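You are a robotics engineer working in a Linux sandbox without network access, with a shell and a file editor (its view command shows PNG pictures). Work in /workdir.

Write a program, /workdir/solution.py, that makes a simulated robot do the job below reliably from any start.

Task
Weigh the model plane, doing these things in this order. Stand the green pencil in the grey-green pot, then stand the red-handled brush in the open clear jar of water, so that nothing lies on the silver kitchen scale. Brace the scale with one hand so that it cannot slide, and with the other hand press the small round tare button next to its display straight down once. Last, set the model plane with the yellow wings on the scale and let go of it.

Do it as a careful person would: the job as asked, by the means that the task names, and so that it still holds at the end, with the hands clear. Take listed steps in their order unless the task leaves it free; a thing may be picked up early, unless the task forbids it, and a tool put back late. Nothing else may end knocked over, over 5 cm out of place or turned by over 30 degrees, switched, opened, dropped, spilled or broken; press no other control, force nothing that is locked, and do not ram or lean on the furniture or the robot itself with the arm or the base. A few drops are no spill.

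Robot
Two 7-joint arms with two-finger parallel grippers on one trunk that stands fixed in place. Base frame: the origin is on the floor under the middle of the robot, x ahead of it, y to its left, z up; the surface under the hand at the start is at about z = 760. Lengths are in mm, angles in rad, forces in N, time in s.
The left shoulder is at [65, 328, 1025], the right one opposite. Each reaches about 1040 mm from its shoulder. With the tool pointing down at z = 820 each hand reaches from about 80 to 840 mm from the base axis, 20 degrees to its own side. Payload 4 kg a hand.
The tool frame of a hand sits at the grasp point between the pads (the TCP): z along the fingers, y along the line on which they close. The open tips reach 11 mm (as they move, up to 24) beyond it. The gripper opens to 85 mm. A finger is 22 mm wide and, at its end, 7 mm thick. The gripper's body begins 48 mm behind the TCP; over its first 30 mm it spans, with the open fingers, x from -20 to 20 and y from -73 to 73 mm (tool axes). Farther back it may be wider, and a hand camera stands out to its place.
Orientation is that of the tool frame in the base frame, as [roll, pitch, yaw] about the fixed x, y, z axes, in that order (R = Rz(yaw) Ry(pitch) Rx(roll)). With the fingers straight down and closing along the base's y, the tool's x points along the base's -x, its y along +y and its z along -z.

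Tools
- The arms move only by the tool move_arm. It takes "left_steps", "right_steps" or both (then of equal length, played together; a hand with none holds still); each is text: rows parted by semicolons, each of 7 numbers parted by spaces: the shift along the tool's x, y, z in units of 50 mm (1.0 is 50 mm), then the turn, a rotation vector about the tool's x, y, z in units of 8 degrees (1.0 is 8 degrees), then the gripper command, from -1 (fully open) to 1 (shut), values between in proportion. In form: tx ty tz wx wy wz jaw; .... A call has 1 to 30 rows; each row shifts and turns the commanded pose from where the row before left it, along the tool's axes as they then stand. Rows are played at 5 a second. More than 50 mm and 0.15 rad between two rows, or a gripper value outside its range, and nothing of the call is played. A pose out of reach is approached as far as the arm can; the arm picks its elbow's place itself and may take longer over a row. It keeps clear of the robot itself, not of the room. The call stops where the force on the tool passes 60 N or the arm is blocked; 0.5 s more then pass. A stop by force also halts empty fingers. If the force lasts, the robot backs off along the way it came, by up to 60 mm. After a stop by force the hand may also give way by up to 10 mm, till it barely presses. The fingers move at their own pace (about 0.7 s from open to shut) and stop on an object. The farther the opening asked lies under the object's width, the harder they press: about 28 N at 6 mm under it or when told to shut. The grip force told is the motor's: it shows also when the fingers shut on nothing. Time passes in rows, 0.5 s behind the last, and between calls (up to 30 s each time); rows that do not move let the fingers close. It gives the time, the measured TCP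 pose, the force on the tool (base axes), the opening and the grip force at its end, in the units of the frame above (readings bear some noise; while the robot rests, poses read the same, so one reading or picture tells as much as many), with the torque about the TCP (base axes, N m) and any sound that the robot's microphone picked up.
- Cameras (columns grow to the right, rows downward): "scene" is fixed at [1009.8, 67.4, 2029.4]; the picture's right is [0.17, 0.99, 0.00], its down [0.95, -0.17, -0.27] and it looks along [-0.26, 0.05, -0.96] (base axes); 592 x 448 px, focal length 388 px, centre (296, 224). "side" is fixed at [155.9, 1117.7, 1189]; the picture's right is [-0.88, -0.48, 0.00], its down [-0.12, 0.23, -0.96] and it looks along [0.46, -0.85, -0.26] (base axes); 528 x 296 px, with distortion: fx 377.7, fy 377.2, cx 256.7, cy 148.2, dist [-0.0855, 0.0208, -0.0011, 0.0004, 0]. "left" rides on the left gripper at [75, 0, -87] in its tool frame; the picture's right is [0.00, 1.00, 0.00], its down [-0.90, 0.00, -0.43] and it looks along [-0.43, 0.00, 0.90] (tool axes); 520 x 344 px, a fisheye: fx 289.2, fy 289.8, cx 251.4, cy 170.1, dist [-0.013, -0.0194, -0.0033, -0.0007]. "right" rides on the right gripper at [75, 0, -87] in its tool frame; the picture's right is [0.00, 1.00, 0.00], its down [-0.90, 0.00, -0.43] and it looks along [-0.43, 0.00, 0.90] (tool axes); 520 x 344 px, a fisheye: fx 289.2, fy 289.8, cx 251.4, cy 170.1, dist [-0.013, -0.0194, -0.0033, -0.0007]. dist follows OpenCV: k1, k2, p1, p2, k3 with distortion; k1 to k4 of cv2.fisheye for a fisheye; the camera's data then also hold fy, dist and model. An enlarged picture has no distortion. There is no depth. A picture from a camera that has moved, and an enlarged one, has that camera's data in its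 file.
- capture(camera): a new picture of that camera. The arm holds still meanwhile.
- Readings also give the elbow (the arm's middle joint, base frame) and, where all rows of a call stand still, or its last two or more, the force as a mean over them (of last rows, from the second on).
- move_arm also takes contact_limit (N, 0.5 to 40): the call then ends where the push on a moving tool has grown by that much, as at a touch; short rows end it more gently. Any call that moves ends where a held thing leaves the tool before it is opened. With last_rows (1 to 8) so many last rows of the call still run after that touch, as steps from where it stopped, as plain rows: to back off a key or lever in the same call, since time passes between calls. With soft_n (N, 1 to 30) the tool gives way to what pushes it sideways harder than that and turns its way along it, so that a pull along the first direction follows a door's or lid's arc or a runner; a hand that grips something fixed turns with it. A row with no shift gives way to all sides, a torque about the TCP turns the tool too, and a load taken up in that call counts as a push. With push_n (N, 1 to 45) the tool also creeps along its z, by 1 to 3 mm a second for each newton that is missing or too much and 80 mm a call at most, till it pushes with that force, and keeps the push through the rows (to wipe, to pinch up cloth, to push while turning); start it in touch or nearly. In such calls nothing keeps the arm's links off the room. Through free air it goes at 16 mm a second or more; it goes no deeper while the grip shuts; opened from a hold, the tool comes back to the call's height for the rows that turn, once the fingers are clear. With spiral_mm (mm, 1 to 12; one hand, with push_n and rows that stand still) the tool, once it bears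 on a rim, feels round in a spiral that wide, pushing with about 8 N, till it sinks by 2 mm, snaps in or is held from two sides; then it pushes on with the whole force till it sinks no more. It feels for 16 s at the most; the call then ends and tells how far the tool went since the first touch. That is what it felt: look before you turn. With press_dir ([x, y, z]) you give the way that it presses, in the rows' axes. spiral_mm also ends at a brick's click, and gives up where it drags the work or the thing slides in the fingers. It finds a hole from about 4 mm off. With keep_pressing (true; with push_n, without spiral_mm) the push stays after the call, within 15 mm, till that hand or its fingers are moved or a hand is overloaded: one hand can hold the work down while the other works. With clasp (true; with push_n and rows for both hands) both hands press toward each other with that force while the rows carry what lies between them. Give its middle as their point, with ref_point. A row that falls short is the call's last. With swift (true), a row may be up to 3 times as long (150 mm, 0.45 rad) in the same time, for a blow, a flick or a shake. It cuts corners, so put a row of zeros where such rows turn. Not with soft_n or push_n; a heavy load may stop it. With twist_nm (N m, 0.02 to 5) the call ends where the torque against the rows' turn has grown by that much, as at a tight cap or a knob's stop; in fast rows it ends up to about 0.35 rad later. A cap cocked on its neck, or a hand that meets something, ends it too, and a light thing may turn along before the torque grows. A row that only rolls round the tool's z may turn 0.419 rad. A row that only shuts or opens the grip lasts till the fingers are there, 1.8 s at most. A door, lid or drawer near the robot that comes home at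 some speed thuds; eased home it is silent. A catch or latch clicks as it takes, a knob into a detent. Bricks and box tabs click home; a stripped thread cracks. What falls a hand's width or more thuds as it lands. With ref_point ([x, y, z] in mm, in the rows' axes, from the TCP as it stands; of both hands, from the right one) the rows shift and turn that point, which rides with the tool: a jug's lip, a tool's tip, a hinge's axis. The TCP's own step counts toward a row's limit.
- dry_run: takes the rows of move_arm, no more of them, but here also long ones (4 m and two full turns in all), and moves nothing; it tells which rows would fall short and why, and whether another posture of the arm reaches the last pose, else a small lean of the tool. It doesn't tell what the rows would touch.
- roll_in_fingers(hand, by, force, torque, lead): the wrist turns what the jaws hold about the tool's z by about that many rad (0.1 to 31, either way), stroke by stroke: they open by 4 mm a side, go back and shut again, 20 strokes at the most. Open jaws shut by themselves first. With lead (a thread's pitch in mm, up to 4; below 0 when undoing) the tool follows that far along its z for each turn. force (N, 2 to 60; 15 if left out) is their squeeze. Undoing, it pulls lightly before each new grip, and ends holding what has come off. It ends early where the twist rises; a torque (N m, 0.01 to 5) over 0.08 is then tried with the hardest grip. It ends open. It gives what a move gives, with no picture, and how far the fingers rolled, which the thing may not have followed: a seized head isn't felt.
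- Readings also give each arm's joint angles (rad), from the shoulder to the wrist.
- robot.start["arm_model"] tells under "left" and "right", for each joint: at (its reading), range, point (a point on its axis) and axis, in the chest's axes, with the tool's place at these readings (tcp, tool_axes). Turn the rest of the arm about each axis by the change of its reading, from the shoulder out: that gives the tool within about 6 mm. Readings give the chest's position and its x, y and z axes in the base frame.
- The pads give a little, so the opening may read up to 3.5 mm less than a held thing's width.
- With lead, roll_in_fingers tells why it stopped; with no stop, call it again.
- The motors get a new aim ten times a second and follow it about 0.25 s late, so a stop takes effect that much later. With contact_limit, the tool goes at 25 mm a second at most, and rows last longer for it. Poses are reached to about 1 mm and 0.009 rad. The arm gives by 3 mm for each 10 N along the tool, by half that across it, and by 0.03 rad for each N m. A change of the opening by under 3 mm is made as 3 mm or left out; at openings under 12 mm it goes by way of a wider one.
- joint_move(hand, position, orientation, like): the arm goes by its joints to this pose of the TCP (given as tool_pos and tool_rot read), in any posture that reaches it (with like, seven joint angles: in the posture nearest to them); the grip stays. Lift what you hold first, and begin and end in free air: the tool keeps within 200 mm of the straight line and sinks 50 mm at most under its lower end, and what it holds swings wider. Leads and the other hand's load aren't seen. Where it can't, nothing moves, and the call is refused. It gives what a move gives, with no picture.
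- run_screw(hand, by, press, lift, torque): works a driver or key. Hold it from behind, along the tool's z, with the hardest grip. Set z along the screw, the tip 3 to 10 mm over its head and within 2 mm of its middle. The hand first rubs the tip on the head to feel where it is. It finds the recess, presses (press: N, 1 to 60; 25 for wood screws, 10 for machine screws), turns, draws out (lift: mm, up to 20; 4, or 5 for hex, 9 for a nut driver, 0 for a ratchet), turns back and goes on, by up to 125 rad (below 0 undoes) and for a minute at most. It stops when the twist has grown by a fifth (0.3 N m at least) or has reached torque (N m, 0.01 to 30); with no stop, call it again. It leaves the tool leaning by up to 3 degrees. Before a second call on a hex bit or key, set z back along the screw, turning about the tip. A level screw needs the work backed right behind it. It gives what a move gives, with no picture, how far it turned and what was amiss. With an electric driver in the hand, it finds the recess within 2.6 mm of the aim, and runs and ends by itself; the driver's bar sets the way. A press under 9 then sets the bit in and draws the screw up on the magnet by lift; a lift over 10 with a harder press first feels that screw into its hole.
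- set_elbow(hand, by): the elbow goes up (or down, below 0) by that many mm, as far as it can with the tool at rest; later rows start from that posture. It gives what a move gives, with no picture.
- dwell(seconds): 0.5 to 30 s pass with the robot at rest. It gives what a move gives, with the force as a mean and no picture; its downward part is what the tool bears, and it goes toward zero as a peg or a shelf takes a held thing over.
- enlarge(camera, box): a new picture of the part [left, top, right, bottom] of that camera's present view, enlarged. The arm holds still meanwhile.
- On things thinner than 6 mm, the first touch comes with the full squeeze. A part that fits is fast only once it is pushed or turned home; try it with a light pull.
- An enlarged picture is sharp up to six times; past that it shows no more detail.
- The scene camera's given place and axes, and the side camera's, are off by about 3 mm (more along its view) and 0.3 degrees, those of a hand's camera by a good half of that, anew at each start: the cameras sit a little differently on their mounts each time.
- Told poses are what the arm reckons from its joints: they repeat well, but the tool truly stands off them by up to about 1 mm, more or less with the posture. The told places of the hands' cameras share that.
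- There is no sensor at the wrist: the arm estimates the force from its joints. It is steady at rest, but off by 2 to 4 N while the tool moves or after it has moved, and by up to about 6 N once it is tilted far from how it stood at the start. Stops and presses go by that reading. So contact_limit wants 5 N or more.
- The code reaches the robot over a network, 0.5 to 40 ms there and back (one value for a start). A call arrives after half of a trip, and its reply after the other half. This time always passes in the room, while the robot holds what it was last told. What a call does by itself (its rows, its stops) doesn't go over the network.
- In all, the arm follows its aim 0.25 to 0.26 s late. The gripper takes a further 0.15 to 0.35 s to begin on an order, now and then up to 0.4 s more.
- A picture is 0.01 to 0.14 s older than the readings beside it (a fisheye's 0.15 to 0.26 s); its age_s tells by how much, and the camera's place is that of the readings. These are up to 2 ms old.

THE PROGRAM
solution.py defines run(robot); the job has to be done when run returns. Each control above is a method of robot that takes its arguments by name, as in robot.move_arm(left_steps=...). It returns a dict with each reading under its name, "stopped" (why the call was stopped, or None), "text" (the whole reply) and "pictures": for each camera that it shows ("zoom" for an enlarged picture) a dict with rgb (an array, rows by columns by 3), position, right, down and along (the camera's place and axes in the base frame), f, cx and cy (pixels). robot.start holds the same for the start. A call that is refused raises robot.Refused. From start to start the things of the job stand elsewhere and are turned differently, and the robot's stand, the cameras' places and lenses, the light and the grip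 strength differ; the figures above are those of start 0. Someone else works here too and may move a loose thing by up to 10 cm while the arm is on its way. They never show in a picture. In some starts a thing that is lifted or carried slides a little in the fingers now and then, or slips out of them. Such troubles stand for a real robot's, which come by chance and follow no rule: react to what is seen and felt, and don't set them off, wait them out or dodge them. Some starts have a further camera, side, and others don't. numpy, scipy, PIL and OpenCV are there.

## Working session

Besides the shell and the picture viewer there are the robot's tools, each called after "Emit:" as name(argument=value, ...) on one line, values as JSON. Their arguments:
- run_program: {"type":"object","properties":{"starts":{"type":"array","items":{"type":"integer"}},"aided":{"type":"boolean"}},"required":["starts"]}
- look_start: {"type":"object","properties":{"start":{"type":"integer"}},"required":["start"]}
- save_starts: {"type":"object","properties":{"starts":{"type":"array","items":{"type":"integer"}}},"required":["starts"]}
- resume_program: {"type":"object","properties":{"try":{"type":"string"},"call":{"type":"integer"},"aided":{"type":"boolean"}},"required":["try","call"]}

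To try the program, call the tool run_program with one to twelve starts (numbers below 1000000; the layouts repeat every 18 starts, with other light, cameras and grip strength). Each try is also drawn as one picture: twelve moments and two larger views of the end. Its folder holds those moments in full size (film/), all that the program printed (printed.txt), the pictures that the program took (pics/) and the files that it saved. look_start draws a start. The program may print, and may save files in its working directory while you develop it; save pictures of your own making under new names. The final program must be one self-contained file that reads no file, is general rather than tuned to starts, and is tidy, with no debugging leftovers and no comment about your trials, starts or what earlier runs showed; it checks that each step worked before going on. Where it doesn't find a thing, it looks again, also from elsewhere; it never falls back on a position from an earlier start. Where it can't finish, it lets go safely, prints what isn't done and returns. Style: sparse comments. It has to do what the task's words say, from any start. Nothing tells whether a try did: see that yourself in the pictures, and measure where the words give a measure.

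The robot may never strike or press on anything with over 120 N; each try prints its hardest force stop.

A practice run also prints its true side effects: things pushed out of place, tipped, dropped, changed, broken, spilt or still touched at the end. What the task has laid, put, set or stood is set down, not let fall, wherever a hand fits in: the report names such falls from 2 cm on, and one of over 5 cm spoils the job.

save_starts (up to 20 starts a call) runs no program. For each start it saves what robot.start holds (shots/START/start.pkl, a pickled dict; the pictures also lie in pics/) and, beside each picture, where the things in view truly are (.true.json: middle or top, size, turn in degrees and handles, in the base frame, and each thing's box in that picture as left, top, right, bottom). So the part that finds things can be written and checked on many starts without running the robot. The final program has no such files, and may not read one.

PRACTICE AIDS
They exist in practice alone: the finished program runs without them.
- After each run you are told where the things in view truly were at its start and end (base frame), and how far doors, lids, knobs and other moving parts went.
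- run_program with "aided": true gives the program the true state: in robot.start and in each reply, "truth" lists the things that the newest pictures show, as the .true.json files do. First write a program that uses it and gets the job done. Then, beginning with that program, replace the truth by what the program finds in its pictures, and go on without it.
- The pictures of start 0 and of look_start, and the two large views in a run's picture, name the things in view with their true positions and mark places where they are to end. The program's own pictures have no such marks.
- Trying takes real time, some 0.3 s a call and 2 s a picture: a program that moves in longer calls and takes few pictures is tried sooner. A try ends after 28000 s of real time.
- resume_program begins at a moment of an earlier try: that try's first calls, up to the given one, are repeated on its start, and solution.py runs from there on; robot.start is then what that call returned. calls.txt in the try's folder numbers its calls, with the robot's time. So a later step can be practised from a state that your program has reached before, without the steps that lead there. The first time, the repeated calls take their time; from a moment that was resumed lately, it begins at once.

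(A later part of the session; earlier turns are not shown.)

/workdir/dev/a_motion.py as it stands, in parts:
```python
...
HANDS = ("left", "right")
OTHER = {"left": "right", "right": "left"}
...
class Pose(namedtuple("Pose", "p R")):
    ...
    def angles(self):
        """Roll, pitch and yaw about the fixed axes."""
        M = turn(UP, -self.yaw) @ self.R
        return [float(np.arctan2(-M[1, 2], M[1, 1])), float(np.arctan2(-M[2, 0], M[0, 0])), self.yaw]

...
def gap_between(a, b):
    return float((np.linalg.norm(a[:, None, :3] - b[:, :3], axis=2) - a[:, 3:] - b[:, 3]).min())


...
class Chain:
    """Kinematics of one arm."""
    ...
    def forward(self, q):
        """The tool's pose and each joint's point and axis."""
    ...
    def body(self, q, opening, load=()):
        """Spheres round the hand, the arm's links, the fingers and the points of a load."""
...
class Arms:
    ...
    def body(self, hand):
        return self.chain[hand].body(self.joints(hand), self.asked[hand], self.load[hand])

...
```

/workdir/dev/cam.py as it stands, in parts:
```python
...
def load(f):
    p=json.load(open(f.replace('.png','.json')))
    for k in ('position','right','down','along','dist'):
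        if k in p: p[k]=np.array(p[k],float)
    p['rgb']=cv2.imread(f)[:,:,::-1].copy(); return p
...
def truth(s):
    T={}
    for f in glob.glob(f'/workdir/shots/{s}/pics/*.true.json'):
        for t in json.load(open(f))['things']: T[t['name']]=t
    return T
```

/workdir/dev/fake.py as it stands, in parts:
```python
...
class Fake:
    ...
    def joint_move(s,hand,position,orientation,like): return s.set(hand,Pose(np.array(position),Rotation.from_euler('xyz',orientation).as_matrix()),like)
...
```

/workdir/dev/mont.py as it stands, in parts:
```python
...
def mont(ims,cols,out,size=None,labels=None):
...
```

```bash
cd /workdir && cat runs/009_start4/log.txt | cut -c1-170; cat dev/fake.py dev/cam.py dev/mont.py
```

```text
1 4.2 joint_move left  [152.1, 652.9, 1094.1] F [0.6, 0.2, 0.0] op 85.0 0.1 q [-1.3, 0.1, 0.0, 1.6, -0.0, 1.5, 1.4]  
2 8.4 joint_move right  [152.2, -652.8, 1093.9] F [-0.3, 1.3, 1.7] op 85.0 0.0 q [-1.3, 0.1, -0.0, 1.6, 0.0, 1.5, 1.3]  
3 enlarge {'camera': 'scene', 'box': [46, 75, 502, 419]}
4 capture {'camera': 'scene'}
5 enlarge {'camera': 'scene', 'box': [156, 305, 255, 380]}
6 enlarge {'camera': 'scene', 'box': [162, 205, 261, 280]}
7 enlarge {'camera': 'scene', 'box': [222, 130, 338, 218]}
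8 enlarge {'camera': 'scene', 'box': [227, 135, 325, 209]}
9 10.6 move_arm left  [151.9, 653.0, 1093.8] F [2.1, 0.2, -0.2] op 30.4 0.0 q   
10 20.2 joint_move left  [417.7, 141.0, 923.8] F [1.5, -0.4, -2.1] op 30.4 0.1 q [0.4, 0.3, 0.0, 1.9, -0.2, 0.9, -1.7]  
11 30.9 joint_move right  [252.9, -556.9, 1021.5] F [1.6, 3.3, -0.7] op 85.0 0.1 q [-1.6, 0.4, 0.1, 2.0, -0.8, 1.6, -2.2]  
12 enlarge {'camera': 'right', 'box': [97, 49, 293, 179]}
13 enlarge {'camera': 'left', 'box': [71, 14, 427, 249]}
14 32.8 move_arm left  [418.6, 142.4, 848.2] F [-0.8, 1.1, -0.8] op 30.4 0.2 q   
15 capture {'camera': 'left'}
16 34.8 move_arm left  [418.5, 142.3, 806.6] F [1.0, 1.6, -0.8] op 30.4 0.0 q   
17 35.9 move_arm left  [418.4, 142.2, 804.7] F [1.0, 0.5, -0.1] op 30.4 0.2 q   
18 37.0 move_arm left  [418.3, 142.0, 802.5] F [-0.1, 1.3, 0.2] op 30.4 0.4 q   
19 38.2 move_arm left  [418.3, 142.0, 802.4] F [-1.3, 2.0, 5.7] op 30.4 1.0 q   
20 39.1 move_arm left  [418.4, 142.2, 803.7] F [0.7, 1.5, -0.5] op 30.4 0.0 q   
21 40.6 move_arm left  [418.4, 142.2, 803.9] F [0.7, 1.6, 0.0] op 6.6 20.7 q   
22 42.4 move_arm left  [417.9, 142.7, 924.3] F [0.7, 0.6, -1.6] op 6.6 20.1 q   
      truth pencil [410.0, 96.0, 902.0] -99.0 23
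23 52.1 joint_move left  [399.2, -485.5, 1090.0] F [0.6, 0.1, -0.9] op 6.6 20.7 q [1.0, 0.9, 0.0, 0.9, -1.1, 0.6, 1.3]  
      truth pencil [399.0, -493.0, 1039.0] 90.0 75
24 53.0 move_arm left  [400.4, -484.0, 1039.0] F [0.3, 1.1, -1.1] op 6.6 20.2 q   
      truth pencil [400.0, -492.0, 988.0] 90.0 74
25 enlarge {'camera': 'right', 'box': [97, 49, 293, 179]}
26 enlarge {'camera': 'right', 'box': [136, 31, 493, 267]}
   expected centre [ 400.5 -491.2  987.9]
27 54.9 move_arm left  [400.9, -480.7, 978.3] F [0.1, 0.3, -1.2] op 6.3 20.1 q   
      truth pencil [400.0, -489.0, 926.0] 90.0 75
28 enlarge {'camera': 'right', 'box': [99, 34, 425, 250]}
   expected centre [ 400.9 -487.8  927.2]
29 58.8 move_arm left {'contact_limit': 6} [400.5, -470.4, 902.7] F [0.2, 1.3, -1.5] op 6.3 20.5 q   
      truth pencil [400.0, -478.0, 850.0] 90.0 75
30 60.2 move_arm left  [400.4, -470.5, 902.7] F [0.1, 1.2, -1.3] op 30.1 0.0 q   
      truth pencil [401.0, -478.0, 841.0] 92.0 63
31 62.5 move_arm left  [400.1, -415.4, 1007.7] F [0.2, -0.8, -2.3] op 30.1 0.0 q   
32 enlarge {'camera': 'right', 'box': [89, 31, 341, 198]}
33 66.0 joint_move left  [665.7, 239.8, 1061.9] F [0.0, -2.4, -0.3] op 30.1 0.0 q [-0.3, 0.5, -0.2, 1.4, -0.7, 0.9, 1.3]  
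34 69.4 joint_move left  [151.3, 652.6, 1094.2] F [0.7, 2.7, -1.5] op 30.1 0.0 q [-1.2, 0.1, 0.1, 1.6, -0.0, 1.5, 0.7]  
35 73.6 joint_move right  [152.7, -652.5, 1094.1] F [0.0, 0.7, 2.0] op 85.0 0.1 q [-1.3, 0.1, -0.0, 1.6, 0.0, 1.5, -1.0]  
36 enlarge {'camera': 'scene', 'box': [46, 75, 502, 419]}
37 capture {'camera': 'scene'}
38 enlarge {'camera': 'scene', 'box': [156, 305, 255, 380]}
39 enlarge {'camera': 'scene', 'box': [162, 205, 261, 280]}
40 enlarge {'camera': 'scene', 'box': [222, 130, 338, 218]}
41 enlarge {'camera': 'scene', 'box': [239, 126, 359, 217]}
42 78.5 joint_move left  [483.8, 141.5, 925.0] F [0.7, 0.4, 0.5] op 30.1 0.1 q [0.2, 0.5, -0.0, 1.7, -0.4, 1.0, 1.8]  
43 82.0 joint_move right  [345.0, -315.4, 1051.3] F [-0.1, 0.2, 0.8] op 85.0 0.1 q [-0.4, 0.1, -0.1, 1.8, -0.3, 1.4, -1.0]  
44 enlarge {'camera': 'right', 'box': [181, 95, 319, 186]}
45 capture {'camera': 'left'}
46 83.8 move_arm left  [484.2, 142.9, 849.6] F [-0.2, -0.6, -1.3] op 30.1 0.1 q   
47 capture {'camera': 'left'}
48 85.8 move_arm left  [484.3, 142.6, 808.0] F [-0.2, -0.6, -2.2] op 30.1 0.1 q   
49 86.9 move_arm left  [484.4, 142.4, 805.5] F [-0.4, -0.9, -1.2] op 30.1 0.2 q   
50 88.0 move_arm left  [484.5, 142.5, 803.7] F [0.0, -1.5, -0.3] op 30.1 0.0 q   
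51 89.2 move_arm left  [484.6, 142.5, 803.6] F [-1.1, -1.0, 4.2] op 30.1 0.1 q   
52 90.1 move_arm left  [484.6, 142.5, 804.6] F [-0.4, -2.0, -2.1] op 30.1 0.2 q   
53 91.7 move_arm left  [484.7, 142.5, 804.7] F [-0.3, -2.1, -1.9] op 8.4 20.6 q   
54 93.4 move_arm left  [484.2, 142.8, 925.7] F [0.0, 0.3, 0.9] op 8.4 21.3 q   
      truth dope brush [476.0, 91.0, 904.0] -99.0 1
55 104.2 joint_move left  [301.2, -224.2, 1081.8] F [1.0, 0.0, -3.4] op 8.0 20.8 q [0.7, 0.5, -0.0, 1.4, -1.0, 1.2, -1.4]  
      truth dope brush [299.0, -228.0, 1022.0] 59.0 74
56 105.2 move_arm left  [302.5, -223.0, 1031.4] F [-0.1, -1.1, -2.8] op 8.0 20.9 q   
      truth dope brush [300.0, -227.0, 972.0] 60.0 75
57 enlarge {'camera': 'right', 'box': [181, 95, 319, 186]}
58 enlarge {'camera': 'right', 'box': [127, 114, 475, 344]}
   expected centre [ 300.  -227.2  973.9]
59 107.1 move_arm left  [304.6, -219.6, 971.4] F [-0.4, 1.3, -0.9] op 8.0 21.3 q   
      truth dope brush [302.0, -224.0, 912.0] 61.0 75
60 enlarge {'camera': 'right', 'box': [128, 84, 443, 293]}
   expected centre [ 302.  -223.9  913.9]
61 110.3 move_arm left {'contact_limit': 6} [310.1, -209.2, 917.2] F [0.2, 0.0, -1.1] op 8.0 20.3 q   
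      truth dope brush [307.0, -213.0, 858.0] 61.0 75
62 111.8 move_arm left  [310.2, -209.2, 917.2] F [0.3, 0.3, -1.1] op 30.1 0.1 q   
      truth dope brush [305.0, -222.0, 846.0] 62.0 58
63 113.9 move_arm left  [334.0, -168.2, 1033.9] F [-0.5, -0.9, -1.8] op 30.1 0.0 q   
64 enlarge {'camera': 'right', 'box': [112, 76, 383, 255]}
65 117.2 joint_move left  [497.3, 326.0, 1048.9] F [0.4, -0.5, -2.8] op 30.1 0.1 q [-0.3, 0.3, 0.0, 1.6, -0.5, 1.3, -0.6]  
66 120.2 joint_move left  [151.8, 653.0, 1094.5] F [-0.1, 0.7, -0.6] op 30.1 0.0 q [-1.2, 0.1, 0.1, 1.6, -0.0, 1.5, 0.0]  
67 123.8 joint_move right  [152.4, -652.3, 1094.6] F [0.3, 0.2, -0.1] op 85.0 0.0 q [-1.2, 0.1, 0.1, 1.6, -0.0, 1.5, 0.0]  
68 enlarge {'camera': 'scene', 'box': [46, 75, 502, 419]}
69 capture {'camera': 'scene'}
70 enlarge {'camera': 'scene', 'box': [156, 305, 255, 380]}
71 enlarge {'camera': 'scene', 'box': [162, 205, 261, 280]}
72 enlarge {'camera': 'scene', 'box': [222, 130, 338, 218]}
73 125.6 move_arm left  [152.1, 652.7, 1094.3] F [1.6, -0.5, -2.7] op 0.0 17.5 q   
74 127.7 move_arm right  [152.7, -652.2, 1094.5] F [0.1, 0.2, 0.1] op 0.0 16.6 q   
75 131.9 joint_move left  [364.4, 160.5, 894.3] F [0.3, -2.0, -1.0] op 0.0 17.0 q [0.1, 0.5, 0.0, 1.9, -0.5, 1.1, -0.6]  
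76 capture {'camera': 'left'}
77 134.0 move_arm left  [364.2, 161.9, 807.5] F [0.1, -1.0, -3.1] op 0.0 16.9 q   
78 135.2 move_arm left  [364.4, 162.0, 804.7] F [0.1, 0.0, -1.2] op 0.0 16.8 q   
79 136.3 move_arm left  [364.7, 162.1, 803.5] F [0.4, -0.3, 3.1] op 0.0 11.5 q   
80 137.4 move_arm left  [364.7, 162.2, 803.5] F [0.5, 0.6, 10.3] op 0.0 11.3 q   
81 139.6 move_arm left {'push_n': 10} [364.7, 162.2, 803.5] F [0.7, 0.5, 10.3] op 0.0 10.7 q   
82 144.2 joint_move right  [472.6, -402.3, 1002.0] F [-0.5, 0.6, 0.3] op 0.0 16.7 q [-0.1, 0.3, 0.0, 1.6, -0.0, 1.2, -1.3]  
83 148.7 joint_move right  [341.3, 58.3, 895.5] F [1.2, 0.6, 0.3] op 0.0 16.8 q [1.0, 0.6, 0.0, 1.6, -0.0, 1.0, -2.6]  
84 capture {'camera': 'right'}
85 150.9 move_arm right  [342.4, 57.0, 809.7] F [-0.7, 1.1, 1.8] op 0.0 17.0 q   
86 152.2 move_arm right  [343.0, 57.5, 803.4] F [-0.2, 0.2, 4.4] op 0.0 11.6 q   ['heard: click']
87 153.2 move_arm right  [343.2, 57.3, 802.5] F [-0.3, 0.1, 6.2] op 0.0 10.9 q   
88 154.5 move_arm right  [342.7, 57.5, 895.7] F [0.7, 1.1, 0.1] op 0.0 17.5 q   
89 158.0 dwell left  [364.7, 162.2, 803.5] F [0.7, 0.6, 10.0] op 0.0 11.0 q   
90 159.1 move_arm right  [333.3, -2.3, 935.5] F [-0.1, 2.5, 0.5] op 0.0 16.6 q   
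91 160.2 move_arm left  [364.2, 162.4, 890.0] F [0.3, -0.2, -1.1] op 0.0 17.5 q   
92 capture {'camera': 'left'}
93 164.4 joint_move left  [151.8, 652.6, 1093.9] F [-0.9, -0.1, -1.3] op 0.0 17.0 q [-1.2, 0.1, 0.1, 1.6, -0.0, 1.5, 0.0]  
94 168.0 joint_move right  [441.6, -409.7, 1016.5] F [-0.3, 1.5, 1.1] op 0.0 16.8 q [-0.2, 0.2, 0.0, 1.7, -0.0, 1.2, -2.0]  
95 171.4 joint_move right  [151.9, -653.2, 1094.6] F [0.9, 0.9, 0.3] op 0.0 17.4 q [-1.2, 0.1, 0.1, 1.6, -0.0, 1.5, -1.4]  
96 enlarge {'camera': 'scene', 'box': [46, 75, 502, 419]}
97 capture {'camera': 'scene'}
98 enlarge {'camera': 'scene', 'box': [156, 305, 255, 380]}
99 enlarge {'camera': 'scene', 'box': [162, 205, 261, 280]}
100 enlarge {'camera': 'scene', 'box': [222, 130, 338, 218]}
101 enlarge {'camera': 'scene', 'box': [296, 103, 454, 222]}
102 173.4 move_arm left  [152.2, 652.6, 1094.3] F [0.4, -0.9, -2.0] op 62.3 0.1 q   
103 176.3 joint_move left  [478.8, 587.0, 1025.3] F [0.1, -1.2, -1.6] op 62.3 0.0 q [-0.5, 0.4, 0.0, 1.3, 0.0, 1.3, -0.4]  
104 179.0 joint_move left  [670.0, 208.2, 912.0] F [-1.1, -0.5, -1.6] op 62.3 0.0 q [0.2, 0.8, 0.0, 1.1, 0.1, 1.2, -0.8]  
105 capture {'camera': 'left'}
106 180.4 move_arm left  [670.6, 210.1, 851.8] F [0.0, 0.6, -0.3] op 62.3 0.1 q   
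107 capture {'camera': 'left'}
108 181.2 move_arm left  [670.6, 210.0, 852.1] F [0.1, 0.7, 0.0] op 62.3 0.1 q   
109 184.1 move_arm left {'contact_limit': 6} [669.9, 209.7, 802.2] F [0.3, -1.2, 0.5] op 62.3 0.1 q   
110 186.1 move_arm left  [669.9, 209.6, 802.3] F [0.3, -1.0, 0.5] op 36.8 12.3 q   
111 capture {'camera': 'left'}
112 187.9 move_arm left  [682.7, 188.3, 817.3] F [0.3, 0.9, -1.2] op 36.8 11.5 q   
      truth model plane [767.0, 240.0, 808.0] -58.0 0
113 189.0 move_arm left  [685.9, 183.9, 872.4] F [0.3, -1.3, -3.3] op 36.8 12.0 q   
      truth model plane [770.0, 236.0, 863.0] -58.0 0
114 enlarge {'camera': 'scene', 'box': [222, 130, 338, 218]}
115 192.2 move_arm left  [408.4, 70.7, 872.5] F [-0.5, -0.7, -0.7] op 36.8 12.2 q   
      truth model plane [492.0, 123.0, 863.0] -58.0 0
116 enlarge {'camera': 'scene', 'box': [222, 130, 338, 218]}
117 capture {'camera': 'left'}
118 194.2 move_arm left  [408.6, 70.7, 824.4] F [0.7, 1.0, -0.2] op 36.8 12.2 q   
      truth model plane [492.0, 123.0, 810.0] -58.0 3
119 195.3 move_arm left  [408.9, 70.4, 822.1] F [-0.6, -0.1, -1.3] op 36.8 12.2 q   
120 196.5 move_arm left  [409.0, 70.3, 820.0] F [0.1, -0.7, 1.6] op 36.8 12.1 q   
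121 197.6 move_arm left  [409.1, 70.2, 819.9] F [-0.3, 0.0, 5.7] op 36.8 11.5 q   
122 199.4 move_arm left  [409.0, 70.2, 819.9] F [0.3, -1.0, -0.9] op 61.9 0.0 q   
123 201.1 move_arm left  [407.9, 70.5, 921.4] F [-0.3, -0.5, -1.8] op 61.9 0.2 q   
124 capture {'camera': 'left'}
125 204.5 joint_move left  [432.8, 458.8, 1008.3] F [1.9, -1.7, -0.9] op 61.9 0.1 q [-0.3, 0.3, 0.0, 1.7, 0.0, 1.2, -0.7]  
126 207.8 joint_move left  [152.1, 653.0, 1093.9] F [0.2, 0.5, -2.4] op 61.9 0.1 q [-1.3, 0.1, 0.0, 1.6, -0.0, 1.5, -0.1]  
127 enlarge {'camera': 'scene', 'box': [46, 75, 502, 419]}
128 capture {'camera': 'scene'}
129 enlarge {'camera': 'scene', 'box': [222, 130, 338, 218]}
130 enlarge {'camera': 'scene', 'box': [203, 114, 367, 238]}
real 412.2753257751465
import pickle,sys,os
sys.path.insert(0,'/workdir/dev')
exec(open('/workdir/solution.py').read())
from cam import truth
class Fake:
    Refused=KeyError
    def __init__(s,k):
        s.start=pickle.load(open(f'/workdir/shots/{k}/start.pkl','rb')); s.T=truth(k); s.start['truth']=list(s.T.values()); s.r=dict(s.start); s.c={h:Chain(s.start,h) for h in HANDS}; s.k=0
    def P(s,h): return Pose(np.array(s.r[h+'_tool_pos']),Rotation.from_euler('xyz',s.r[h+'_tool_rot']).as_matrix())
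    def set(s,h,P,q):
        s.r[h+'_tool_pos']=P.p.round(1).tolist(); s.r[h+'_tool_rot']=Rotation.from_matrix(P.R).as_euler('xyz').tolist(); s.r[h+'_joint angles']=list(q); s.r['text']='click'; s.r['truth']=list(s.T.values()); return dict(s.r)
    def joint_move(s,hand,position,orientation,like): return s.set(hand,Pose(np.array(position),Rotation.from_euler('xyz',orientation).as_matrix()),like)
    def dwell(s,seconds): return dict(s.r)
    def move_arm(s,**k):
        h='left' if 'left_steps' in k else 'right'; P=s.P(h); q=np.array(s.r[h+'_joint angles'])
        for row in k[h+'_steps'].split(';'):
            v=np.array(row.split(),float); P=Pose(P.p+P.R@v[:3]*50,P.R@turn(np.radians(v[3:6]*8),1)); q=s.c[h].follow(q,P)
        s.r[h+'_opening']=max(6,(1-v[6])*42.5); s.r[h+'_grip_force']=20
        if 'contact_limit' in k and s.k<2:
            n,v=(('pencil','brush pot'),('dope brush','rinsing jar'))[s.k]; s.k+=1
            s.T[n]=dict(s.T[n],centre=list(at_height(s.T[v]['centre'],850)+20*unit(at_height(P.R[:,2],0))),foot_top_z=[766,935+10*s.k])
        return s.set(h,P,q)
    def capture(s,camera): return dict(pictures=s.start['pictures'])
    def enlarge(s,camera,box): return dict(pictures={'zoom':s.start['pictures'][camera]})
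Arms.touch_down=lambda s,h,d: s.aim[h].shifted(-3*UP)
os.makedirs('/tmp/f',exist_ok=True); os.chdir('/tmp/f')
import traceback
for k in map(int,sys.argv[1:]):
    try: run(Fake(k)); print(k,'ok',SPY.n)
    except Exception as e: print(k,repr(e),[f.name+str(f.lineno) for f in traceback.extract_tb(e.__traceback__)][3:])
import numpy as np, cv2, json, glob, pickle
def load(f):
    p=json.load(open(f.replace('.png','.json')))
    for k in ('position','right','down','along','dist'):
        if k in p: p[k]=np.array(p[k],float)
    p['rgb']=cv2.imread(f)[:,:,::-1].copy(); return p
def project(p,X):
    d=np.asarray(X,float)-p['position']
    x,y,z=d@p['right'],d@p['down'],d@p['along']
    if p.get('model')=='fisheye':
        r=np.hypot(x,y)+1e-9; t=np.arctan2(r,z); k=p['dist']; t2=t*t
        s=t*(1+t2*(k[0]+t2*(k[1]+t2*(k[2]+t2*k[3]))))/r; x,y=x*s,y*s
    else:
        x,y=x/z,y/z
        if 'dist' in p:
            k1,k2,p1,p2,k3=p['dist']; r2=x*x+y*y; s=1+r2*(k1+r2*(k2+r2*k3))
            x,y=x*s+2*p1*x*y+p2*(r2+2*x*x),y*s+p1*(r2+2*y*y)+2*p2*x*y
    return np.stack([p['cx']+p['f']*x,p['cy']+p.get('fy',p['f'])*y],-1)-0.5
def ortho(p,o,ex,ey,w,h,res):
    u,v=np.meshgrid(np.arange(-w,w,res),np.arange(-h,h,res))
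    X=np.array(o)+u[...,None]*np.array(ex)+v[...,None]*np.array(ey)
    m=project(p,X).astype(np.float32)
    return cv2.remap(p['rgb'],m[...,0],m[...,1],cv2.INTER_LINEAR)
def grid(im,w,h,res,step=10):
    im=im[:,:,::-1].copy()
    for a in range(-int(w//step)*step,int(w),step):
        x=int(round((a+w)/res)); im[::4,x]=(255,0,0) if a%50 else (0,0,255)
        if a%(2*step)==0: cv2.putText(im,str(a),(x+1,10),0,.33,(255,0,0))
    for a in range(-int(h//step)*step,int(h),step):
        y=int(round((a+h)/res)); im[y,::4]=(255,0,0) if a%50 else (0,0,255)
        if a%(2*step)==0: cv2.putText(im,str(a),(0,y-1),0,.33,(255,0,0))
    return im
def truth(s):
    T={}
    for f in glob.glob(f'/workdir/shots/{s}/pics/*.true.json'):
        for t in json.load(open(f))['things']: T[t['name']]=t
    return T
import cv2,numpy as np,sys,glob
def mont(ims,cols,out,size=None,labels=None):
    size=size or (max(i.shape[1] for i in ims),max(i.shape[0] for i in ims))
    t=[]
    for k,i in enumerate(ims):
        if i.ndim==2: i=cv2.cvtColor(i,cv2.COLOR_GRAY2BGR)
        s=min(size[0]/i.shape[1],size[1]/i.shape[0])
        j=cv2.resize(i,(int(i.shape[1]*s),int(i.shape[0]*s)),interpolation=cv2.INTER_AREA if s<1 else cv2.INTER_CUBIC)
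        c=np.zeros((size[1],size[0],3),np.uint8); c[:j.shape[0],:j.shape[1]]=j
        if labels: cv2.putText(c,str(labels[k]),(3,14),0,.5,(0,0,0),3);cv2.putText(c,str(labels[k]),(3,14),0,.5,(0,255,255),1)
        t.append(c)
    while len(t)%cols: t.append(np.zeros_like(t[0]))
    cv2.imwrite(out,np.vstack([np.hstack(t[i:i+cols]) for i in range(0,len(t),cols)]))
if __name__=='__main__':
    fs=sys.argv[4:]
    mont([cv2.imread(f) for f in fs],int(sys.argv[2]),sys.argv[1],tuple(map(int,sys.argv[3].split('x'))) if 'x' in sys.argv[3] else None,[f.split('/')[1][-12:]+' '+f.split('/')[-1][:-4] for f in fs])
```

```bash
cd /workdir && for s in 1 2 5 6; do echo "== $s"; grep -B16 REFUSED runs/009_start$s/log.txt | grep joint_move | cut -c1-190;  grep -B2 REFUSED runs/009_start$s/log.txt | head -1; grep REFUSED runs/009_start$s/log.txt | wc -l; done; cat runs/009_start1/calls.txt | tail -5 | cut -c1-600; ls runs/009_start1; cat dev/dbg.py
```

```text
== 1
10 16.7 joint_move left  [460.3, 465.2, 1012.3] F [-0.5, -0.6, -1.5] op 29.6 0.0 q [-0.3, 0.3, 0.0, 1.6, -0.1, 1.2, -0.4]  
11 22.5 joint_move left  [460.7, 46.0, 924.4] F [-0.9, 0.5, -0.2] op 29.6 0.0 q [0.5, 0.5, 0.0, 1.7, -0.2, 0.9, -2.2]  
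12 27.5 joint_move right  [382.2, -254.4, 1137.4] F [-0.6, -0.2, -0.6] op 85.0 0.0 q [0.4, -0.2, -0.0, 1.8, 0.2, 1.3, 2.4]  
REFUSED joint_move {'hand': 'left', 'position': [567.4222196533733, -324.6395291694407, 1089.616965788038], 'orientation': [-3.1412989364079356, -1.120828582190006, -1.5711401618186496], 'li
23 38.8 move_arm left  [462.1, 46.9, 924.1] F [-0.1, -0.3, -0.5] op 6.6 28.3 q   
1
== 2
11 17.6 joint_move left  [428.3, 204.7, 923.9] F [0.8, 2.4, -0.2] op 29.6 0.1 q [0.2, 0.3, -0.0, 2.0, -0.1, 0.7, 0.6]  
12 22.8 joint_move right  [283.2, -284.8, 1136.7] F [1.1, -0.3, -0.6] op 85.1 0.0 q [0.5, -0.4, 0.0, 1.9, 0.2, 1.4, 2.4]  
REFUSED joint_move {'hand': 'left', 'position': [463.32306262154924, -354.9826215869118, 1089.580054652833], 'orientation': [3.1414118814284673, 1.1208655382460389, 1.3086917133264149], 'lik
23 34.2 move_arm left  [428.8, 205.7, 924.5] F [-1.0, 0.3, -1.9] op 6.7 38.5 q   
1
== 5
42 71.0 joint_move left  [506.8, 233.9, 924.6] F [-1.7, -0.4, -1.7] op 30.0 0.0 q [-0.0, 0.5, -0.0, 1.7, -0.4, 1.0, 1.8]  
43 76.0 joint_move right  [217.2, -329.0, 1119.7] F [0.7, -2.0, -0.4] op 85.0 0.0 q [0.4, -0.6, 0.0, 2.0, 0.2, 1.5, 2.5]  
REFUSED joint_move {'hand': 'left', 'position': [396.04468511724775, -403.0580672878581, 1081.3497737421062], 'orientation': [-3.1413191743846895, 0.9203622218615917, 1.3090730250030072], 'l
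54 87.5 move_arm left  [506.4, 235.6, 924.7] F [1.9, 0.6, -1.6] op 8.6 24.3 q   
1
== 6
43 76.9 joint_move left  [443.6, 451.0, 1007.1] F [1.5, 0.1, -0.6] op 29.9 0.0 q [-0.4, 0.3, 0.0, 1.7, -0.2, 1.2, -0.5]  
44 80.5 joint_move left  [436.5, 74.0, 924.5] F [0.7, -0.7, -0.9] op 29.9 0.0 q [0.4, 0.4, -0.0, 1.8, -0.4, 0.9, -1.5]  
45 84.2 joint_move right  [409.2, -467.9, 1047.2] F [-1.2, -0.1, 0.2] op 85.3 0.0 q [-0.1, 0.2, 0.0, 1.7, 0.3, 1.3, 0.7]  
46 87.7 joint_move right  [405.3, -68.7, 1017.7] F [-0.6, 0.0, -0.1] op 85.3 0.1 q [1.0, 0.3, -0.0, 1.8, 0.6, 1.2, 1.3]  
REFUSED joint_move {'hand': 'left', 'position': [529.3091984284359, -167.55660925042685, 1081.5657391171248], 'orientation': [-3.1412759406876325, -0.9208814914903154, -1.8334209349834403], 
57 99.1 move_arm left  [437.1, 75.6, 925.9] F [0.3, -0.1, -1.5] op 7.9 22.7 q   
1
19 33.5 s move_arm
20 34.6 s move_arm
21 35.5 s move_arm
22 37.1 s move_arm
23 38.8 s move_arm
calls.txt
film
film.png
log.txt
pics
printed.txt
recs.pkl
solution.py
import sys
src=open('/workdir/dev/fake.py').read().split('import traceback')[0]
exec(src)
np.set_printoptions(precision=2,suppress=True,linewidth=170)
oc=Job.choose_grasp
def cg(self,stick,vessel):
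    if stick is BRUSH:
        print(self.arms.posts.values())
        lying=self.where[stick]
        for hand, tilt, roll in product(HANDS, (0.35, 0.15, 0.55), (0.0, np.pi)):
            pose = self.grasp_pose(stick, lying, tilt, roll)
            pick = self.arms.plan(hand, [pose.shifted(UP * 120), pose], STICK_OPENING)
            held = self.in_fingers(pose, lying)
            ins=self.insertions(hand, vessel, held, stick)
            print(hand,tilt,round(roll),pick and round(pick.cost,2),[(round(np.degrees(bearing(p.poses[0].R[:,2]))),round(float(p.cost),1)) for p in ins[:6]], pick and [len(self.views_of_insertion(p,vessel,held,stick,pick.body)) for p in ins[:2]],ins and ins[0].poses[0].R[2])
    return oc(self,stick,vessel)
Job.choose_grasp=cg
try: run(Fake(17))
except Trouble as e: print(e)
```

```bash
cd /workdir && ls runs/009_start4/pics | tail -22; ls runs/009_start4/film; python3 dev/mont.py view/m.png 3 520x344 runs/009_start4/pics/{107,111,117,124}*left*.png runs/009_start4/pics/{101,130}*.png 2>&1 | tail -1
```

```text
126_left.json
126_left.png
128_left.json
128_left.png
133_left.json
133_left.png
136_zoom.json
136_zoom.png
139_zoom.json
139_zoom.png
140_left.json
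140_left.png
147_left.json
147_left.png
151_zoom.json
151_zoom.png
152_scene.json
152_scene.png
153_zoom.json
153_zoom.png
154_zoom.json
154_zoom.png
00_0s.png
01_20s.png
02_37s.png
03_59s.png
04_74s.png
05_93s.png
06_110s.png
07_124s.png
08_149s.png
09_171s.png
10_192s.png
11_208s.png
AttributeError: 'NoneType' object has no attribute 'ndim'
```

```bash
cd /workdir && P=runs/009_start4/pics; python3 dev/mont.py view/m.png 3 520x344 $P/126_left.png $P/128_left.png $P/133_left.png $P/140_left.png $P/147_left.png $P/154_zoom.png
```

```text
(no output)
```

View /workdir/view/m.png

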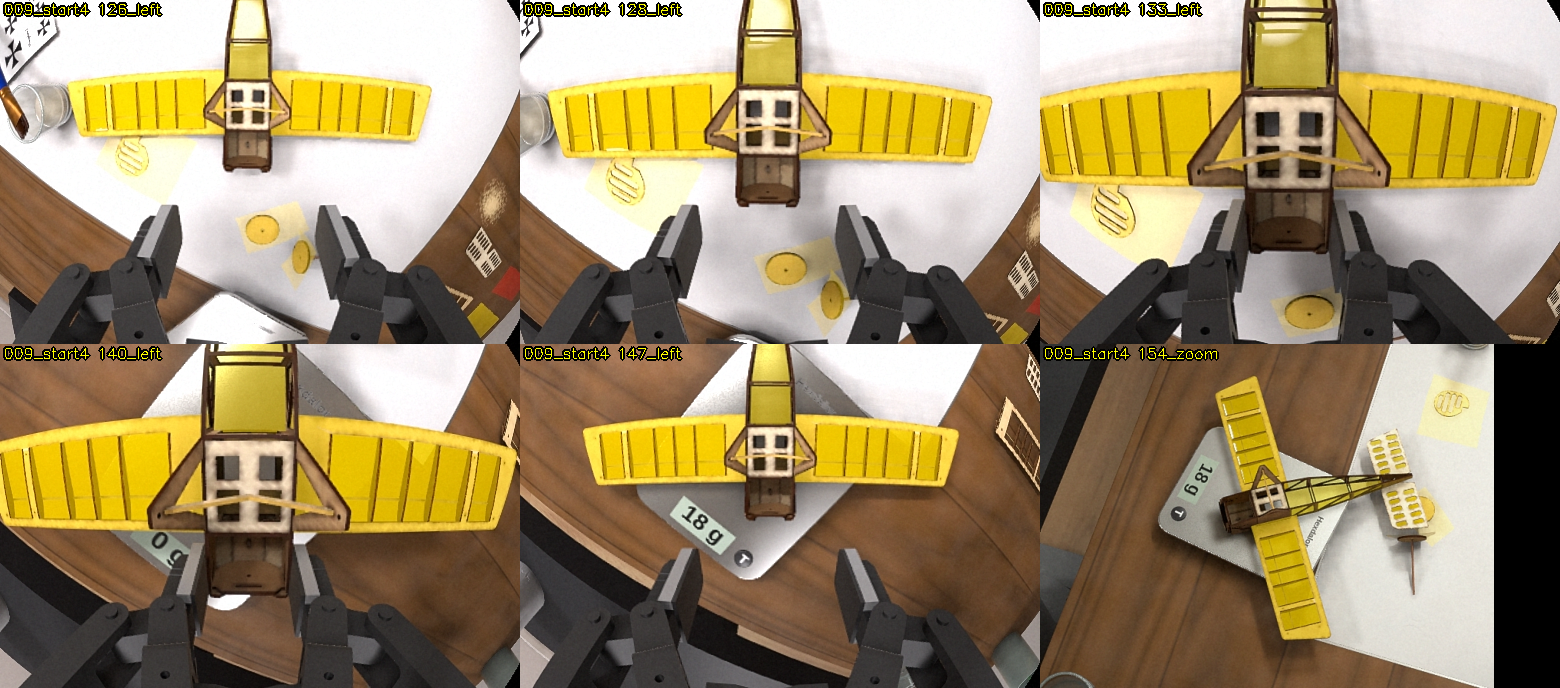

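```bash
cd /workdir && cat > /tmp/a.py <<'E'
import sys; sys.path.insert(0,'dev')
from cam import *
T=truth(4)
for n,t in T.items(): print(n,t['centre'],t.get('size'),t.get('yaw'),t['foot_top_z'])
for s in range(18):
    T=truth(s); c=np.array(T['kitchen scale']['centre'])
    print(s,c[:2],T['kitchen scale']['yaw'],[(n[:9],int(np.hypot(*(t['centre']-c)[:2])),int(np.degrees(np.arctan2(*(t['centre']-c)[1::-1])))) for n,t in T.items() if t['foot_top_z'][1]>774 and 100<np.hypot(*(t['centre']-c)[:2])<330 and t['foot_top_z'][0]>750])
E
python3 /tmp/a.py
```

```text
pencil [411.0, 96.0, 782.0] [172.0, 8.0, 8.0] -99.0 [778.0, 786.0]
brush pot [400.0, -466.0, 815.0] [76.0, 76.0, 110.0] 102.0 [760.0, 870.0]
model stand [1106.0, 397.0, 789.0] [90.0, 140.0, 58.0] -25.0 [760.0, 818.0]
dope brush [476.0, 90.0, 783.0] [190.0, 14.0, 11.0] -99.0 [777.0, 790.0]
rinsing jar [314.0, -203.0, 804.0] [68.0, 68.0, 88.0] -162.0 [760.0, 848.0]
kitchen scale [423.0, 94.0, 769.0] [150.0, 190.0, 18.0] -99.0 [760.0, 778.0]Traceback (most recent call last):
  File "/tmp/a.py", line 4, in <module>
    for n,t in T.items(): print(n,t['centre'],t.get('size'),t.get('yaw'),t['foot_top_z'])
                                                                         ~^^^^^^^^^^^^^^
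KeyError: 'foot_top_z'
```

```bash
cd /workdir && cat > /tmp/a.py <<'E'
import sys; sys.path.insert(0,'dev')
from cam import *
tr=lambda s:{n:t for n,t in truth(s).items() if 'foot_top_z' in t}
T=tr(4)
for n,t in list(T.items())[6:]: print(n,t['centre'],t.get('size'),t.get('yaw'),t['foot_top_z'])
for s in range(18):
    T=tr(s); c=np.array(T['kitchen scale']['centre'])
    print(s,c[:2],T['kitchen scale']['yaw'],' '.join('%s:%d@%d'%(n[:9],int(np.hypot(*(t['centre']-c)[:2])),int(np.degrees(np.arctan2(*(t['centre']-c)[1::-1])))) for n,t in T.items() if t['foot_top_z'][1]>774 and 100<np.hypot(*(t['centre']-c)[:2])<330 and t['foot_top_z'][0]>750))
E
python3 /tmp/a.py
```

```text
model plane [754.0, 262.0, 793.0] [337.0, 225.0, 66.0] -58.0 [760.0, 826.0]
wheel on a stick [607.0, 108.0, 776.0] [34.0, 34.0, 2.0] 17.0 [758.0, 795.0]
wheel [606.0, 153.0, 761.0] [34.0, 34.0, 2.0] -70.0 [760.0, 762.0]
cocktail stick [617.0, 79.0, 769.0] [2.0, 2.0, 66.0] 17.0 [760.0, 778.0]
wing frame [630.0, -169.0, 762.0] [150.0, 53.0, 6.0] -86.0 [756.0, 768.0]
rudder [605.0, 298.0, 761.0] [35.0, 42.0, 2.0] -88.0 [760.0, 761.0]
0 [430. 219.] -63.0 brush pot:232@-106
1 [481.   3.] -81.0 brush pot:320@-74 rinsing j:290@-110 wheel on :270@49
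2 [470. 182.] -45.0 wheel on :188@7
3 [430.  51.] -60.0 brush pot:311@-72 wheel on :236@41
4 [423.  94.] -99.0 rinsing j:316@-110 wheel on :184@4 cocktail :194@-4
5 [455. 176.] -89.0 
6 [375.  27.] -100.0 brush pot:301@-66 rinsing j:234@-46 wheel on :266@29
7 [548. -45.] -92.0 rinsing j:172@-79 wheel on :220@43
8 [440. -66.] -73.0 brush pot:200@-93 wheel on :278@38
9 [485. 130.] -113.0 
10 [430.  31.] -75.0 rinsing j:279@-39
11 [491. 269.] -64.0 
12 [408. -18.] -100.0 brush pot:290@-67 rinsing j:163@-11 cocktail :325@37
13 [443.  76.] -102.0 brush pot:262@-100
14 [410. 270.] -64.0 
15 [393. 139.] -98.0 wheel on :216@-8
16 [408. 179.] -82.0 wheel on :211@-19 paste gla:296@47
17 [485. 213.] -89.0 model pla:322@8
```

```bash
cd /workdir && cat > /tmp/a.py <<'E'
import re,pickle,ast
exec(open('dev/a_motion.py').read())
for s in (0,1,2,4,5,6):
    st=pickle.load(open(f'shots/{s}/start.pkl','rb')); C={h:Chain(st,h) for h in HANDS}
    q={h:np.array(st[h+'_joint angles']) for h in HANDS}
    out=[]
    for l in open(f'runs/009_start{s}/log.txt'):
        if 'joint_move' not in l: continue
        if l.startswith('REF'):
            h='left'; n=np.array([float(x) for x in re.findall(r'-?\d+\.\d+',l.split("'like'")[1])])
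        else:
            h=l.split()[3]; n=np.array(ast.literal_eval(l.split(' q ')[1].split(']')[0]+']'))
        sw=[C[h].body(x,30) for x in np.linspace(q[h],n,30)]
        g=[gap_between(b,C[OTHER[h]].body(q[OTHER[h]],85)) for b in sw]
        path=np.array([C[h].forward(x)[0].p for x in np.linspace(q[h],n,15)])
        stray=np.linalg.norm(path-np.linspace(path[0],path[-1],15),axis=1).max()
        if min(g)<150 or l.startswith('REF'): out.append(('REF' if l.startswith('REF') else l.split()[0],int(min(g)),int(np.argmin(g)),int(stray),int(path[:,2].min()-min(path[0,2],path[-1,2]))))
        q[h]=n
    print(s,out)
E
python3 /tmp/a.py
```

```text
0 [('24', 149, 29, 31, 0), ('34', 149, 0, 45, 0), ('56', 93, 29, 69, 0), ('66', 93, 0, 78, 0)]
1 [('REF', 106, 24, 37, 0)]
2 [('REF', 112, 29, 83, 0)]
4 [('23', 83, 29, 84, 0), ('33', 83, 0, 135, 0), ('55', 80, 29, 41, 0), ('65', 80, 0, 82, 0), ('83', 37, 29, 72, 0), ('93', 44, 0, 133, 0)]
5 [('23', 106, 29, 112, 0), ('33', 106, 0, 117, 0), ('REF', 108, 29, 119, 0)]
6 [('24', 35, 13, 42, 0), ('34', 87, 0, 97, 0), ('46', 81, 29, 40, 0), ('REF', 33, 12, 21, 0)]
```

```bash
cd /workdir && cat dev/a_motion.py > solution.py && cat >> solution.py <<'E'
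import pickle
def run(robot):
    st=dict(robot.start)
    C=Chain(ST,'left')
    q0=np.array(st['left_joint angles']); q1=np.array([0.6357884476659732, 0.8815886168524703, 0.0, 0.9090399401447045, -1.1688398617973959, 0.9063262408532132, 1.499926301871326])
    def go(q,h='left',C=C):
        e=C.forward(q)[0]
        try:
            r=robot.joint_move(hand=h,position=e.p.tolist(),orientation=e.angles(),like=list(map(float,q))); print('ok',q.round(2),r[h+'_joint angles'],r['clock']); return True
        except robot.Refused as x: print('ref',q.round(2),x); return False
    for f in (1,.9,.8,.7,.6,.5,.4,.3,.2):
        if go(q0+f*(q1-q0)): break
    for g in (1,.9,.8,.7,.6,.5,.4,.3,.2):
        if g>f and go(q0+g*(q1-q0)): break
    go(q0+f*(q1-q0)); go(q0)
    go(np.array([-1.3,.1,0,1.6,0,1.5,1.3]),'right',Chain(ST,'right'))
    go(q1)
E
python3 - <<'E' >> solution.py
import pickle
st=pickle.load(open('shots/1/start.pkl','rb'))
print('ST=',{k:st[k] for k in ('arm_model','chest position','chest axes')})
E
tail -c 300 solution.py
```

```text
01, 1.0]], 'slides': [False, False, False, False, False, False, False], 'tcp': [411.7, -204.9, 114.3], 'tool_axes': [[-1.0, -0.0001, -0.0009], [-0.0001, 1.0, 0.0002], [0.0009, 0.0001, -1.0]]}}, 'chest position': [-0.1, 0.0, 1024.8], 'chest axes': [[1.0, 0.0, 0.0], [0.0, 1.0, 0.0], [0.0, 0.0, 1.0]]}
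```

Emit:
resume_program(try="009_start1", call=23, aided=true)

```text
start 1: the program ran to its end; ended at 80 s after 7 calls; force stops 0; side effects: pencil is still touched; picture: runs/010_start1/film.png
truly, at the start (base frame, mm): pencil middle [469.0, 1.0, 782.0], turned -81.0 degrees; brush pot middle [568.0, -305.0, 815.0], turned -113.0 degrees; model stand middle [1188.0, 275.0, 789.0], turned -20.0 degrees; dope brush middle [533.0, 16.0, 783.0], turned -81.0 degrees; rinsing jar middle [380.0, -269.0, 804.0], turned -37.0 degrees; kitchen scale middle [481.0, 3.0, 769.0], turned -81.0 degrees; kitchen scale tare button middle [416.0, -57.0, 779.0], slid to -0.0 (shut 0.0, open 2.0); model plane middle [804.0, 362.0, 793.0], turned -58.0 degrees; tissue scrap middle [655.0, 209.0, 780.0], its own corners [[628.0, 196.0, 793.0], [680.0, 213.0, 801.0], [679.0, 227.0, 768.0], [629.0, 211.0, 761.0]], 41% lying open; wheel on a stick middle [657.0, 208.0, 776.0], turned 17.0 degrees; wheel middle [656.0, 253.0, 761.0], turned -70.0 degrees; tissue scrap middle [664.0, 246.0, 762.0], its own corners [[653.0, 282.0, 762.0], [624.0, 249.0, 761.0], [681.0, 212.0, 760.0], [700.0, 242.0, 761.0]], 100% lying open
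truly, at the end (base frame, mm): pencil middle [568.0, -331.0, 1037.0], turned 89.0 degrees; brush pot middle [568.0, -305.0, 815.0], turned -113.0 degrees; model stand middle [1188.0, 275.0, 789.0], turned -20.0 degrees; dope brush middle [533.0, 16.0, 783.0], turned -81.0 degrees; rinsing jar middle [380.0, -269.0, 804.0], turned -37.0 degrees; kitchen scale middle [481.0, 3.0, 769.0], turned -81.0 degrees; kitchen scale tare button middle [416.0, -57.0, 779.0], slid to -0.0 (shut 0.0, open 2.0); model plane middle [804.0, 362.0, 793.0], turned -58.0 degrees; wing tissue middle [670.0, -275.0, 760.0], its own corners [[638.0, -185.0, 760.0], [628.0, -360.0, 760.0], [702.0, -364.0, 760.0], [712.0, -189.0, 760.0]], 100% lying open; tail tissue middle [775.0, -265.0, 760.0], its own corners [[738.0, -193.0, 760.0], [751.0, -342.0, 760.0], [811.0, -337.0, 760.0], [798.0, -187.0, 760.0]], 100% lying open; wing frame middle [680.0, -69.0, 762.0], turned -86.0 degrees; steel block middle [875.0, -300.0, 767.0], turned -82.0 degrees
truly, parts that move: kitchen scale tare button slides from 0 (shut) to 2 (open) mm: -0 at the start, -0 to -0 on the way, -0 at the end; dial turns from 0 (shut) to 355 (open) degrees: 0 at the start, 0 to 0 on the way, 0 at the end
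ref [ 0.64  0.88  0.    0.91 -1.17  0.91  1.5 ] it found no way there; nothing moved
ok [ 0.63  0.84  0.    0.98 -1.07  0.91  1.13] [0.606, 0.841, -0.049, 0.99, -1.031, 0.883, 1.122] 49.3
ok [ 0.64  0.88  0.    0.91 -1.17  0.91  1.5 ] [0.649, 0.88, 0.031, 0.911, -1.194, 0.916, 1.508] 51.1
ok [ 0.63  0.84  0.    0.98 -1.07  0.91  1.13] [0.611, 0.843, -0.038, 0.984, -1.038, 0.89, 1.127] 52.9
ok [ 0.55  0.48  0.02  1.65 -0.16  0.92 -2.17] [0.552, 0.482, 0.016, 1.651, -0.15, 0.92, -2.178] 63.3
ok [-1.3  0.1  0.   1.6  0.   1.5  1.3] [-1.216, 0.099, 0.098, 1.602, -0.012, 1.501, 1.319] 68.3
ok [ 0.64  0.88  0.    0.91 -1.17  0.91  1.5 ] [0.637, 0.883, 0.01, 0.911, -1.183, 0.911, 1.508] 80.1
```

```bash
cd /workdir
cat > dev/data.py <<'E'
import pickle,glob,numpy as np,cv2,sys
sys.path.insert(0,'/workdir/dev')
from mont import mont
def recs(pat='*'):
    out=[]
    for f in sorted(glob.glob(f'/workdir/runs/{pat}/recs.pkl')):
        for r in pickle.load(open(f,'rb')):
            r['run']=f.split('/')[-2].replace('_start','s'); out.append(r)
    return out
def show(rs,cols,size,out='/workdir/view/m.png'):
    mont([r['pic']['rgb'][:,:,::-1] for r in rs],cols,out,size,[f"{r['run']} {r['n']} {r['thing']} {r['cam']}" for r in rs])
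E
cat > /tmp/a.py <<'E'
import sys; sys.path.insert(0,'dev')
from data import *
R=recs('00[89]*')
import collections
print(collections.Counter((r['kind'],r['thing'],r['cam']) for r in R))
sel=[]
for th,cam in (('pot','scene'),('jar','scene'),('pot','right'),('jar','right')):
    d={}
    for r in R:
        if r['kind']=='look' and r['thing']==th and r['cam']==cam: d.setdefault(r['run'][3:],r)
    v=list(d.values())[:5]; sel+=v+[v[-1]]*(5-len(v))
show(sel,5,(320,230))
E
python3 /tmp/a.py
```

```text
Counter({('look', 'scale', 'scene'): 20, ('over', None, 'scene'): 18, ('all', None, 'scene'): 18, ('look', 'pot', 'scene'): 17, ('look', 'jar', 'scene'): 17, ('look', 'pencil', 'left'): 16, ('look', 'pot', 'right'): 13, ('inhand', 'pencil', 'right'): 10, ('look', 'brush', 'left'): 10, ('look', 'pencil', 'scene'): 9, ('look', 'jar', 'right'): 7, ('stands', 'pencil', 'right'): 5, ('look', 'brush', 'scene'): 5, ('look', 'scale', 'left'): 5, ('inhand', 'brush', 'right'): 4, ('look', 'plane', 'left'): 3, ('look', 'pencil', 'right'): 2, ('stands', 'brush', 'right'): 2, ('look', 'plane', 'scene'): 2, ('look', 'pot', 'left'): 1, ('look', 'scale', 'right'): 1})
```

View /workdir/view/m.png

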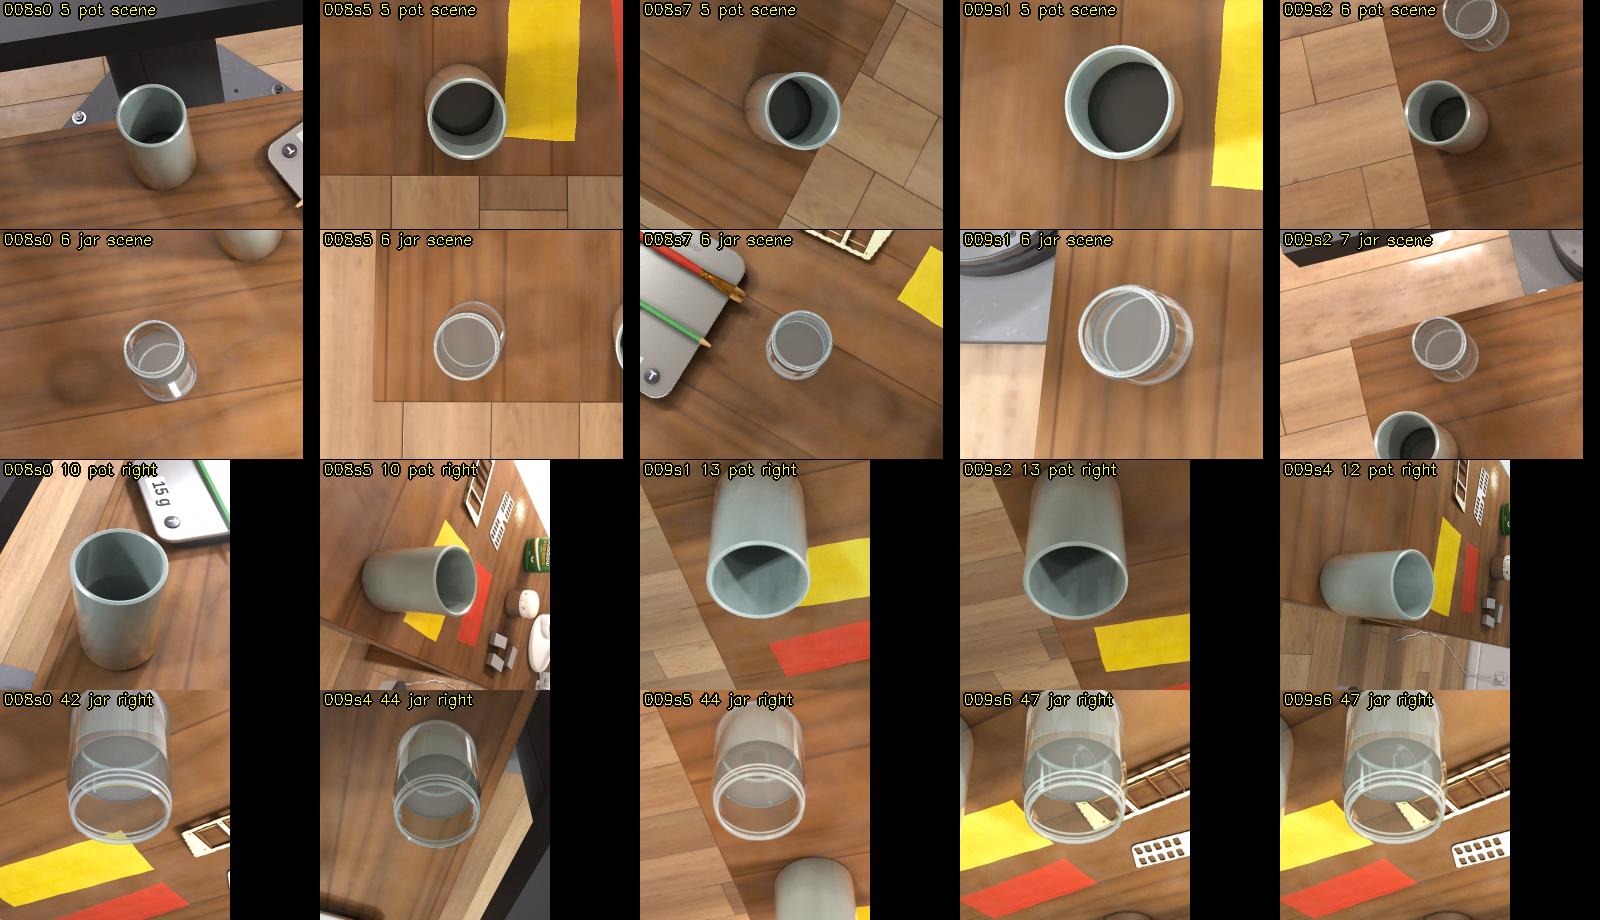

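```bash
cd /workdir && cat > /tmp/a.py <<'E'
import sys; sys.path.insert(0,'dev')
from data import *
R=recs('00[89]*')
f=lambda k,t,c:[r for r in R if r['kind']==k and r['thing']==t and r['cam']==c]
sel=f('look','pencil','left')[1::4][:3]+f('look','brush','left')[1::4][:2]+f('inhand','pencil','right')[::3][:3]+f('inhand','brush','right')[::2]+f('look','scale','left')[:4]+f('look','scale','right')+f('look','scale','scene')[::4][:3]+f('look','pot','scene')[1:2]+f('look','jar','scene')[-6:-5]
show(sel,5,(340,230))
E
python3 /tmp/a.py
```

```text
(no output)
```

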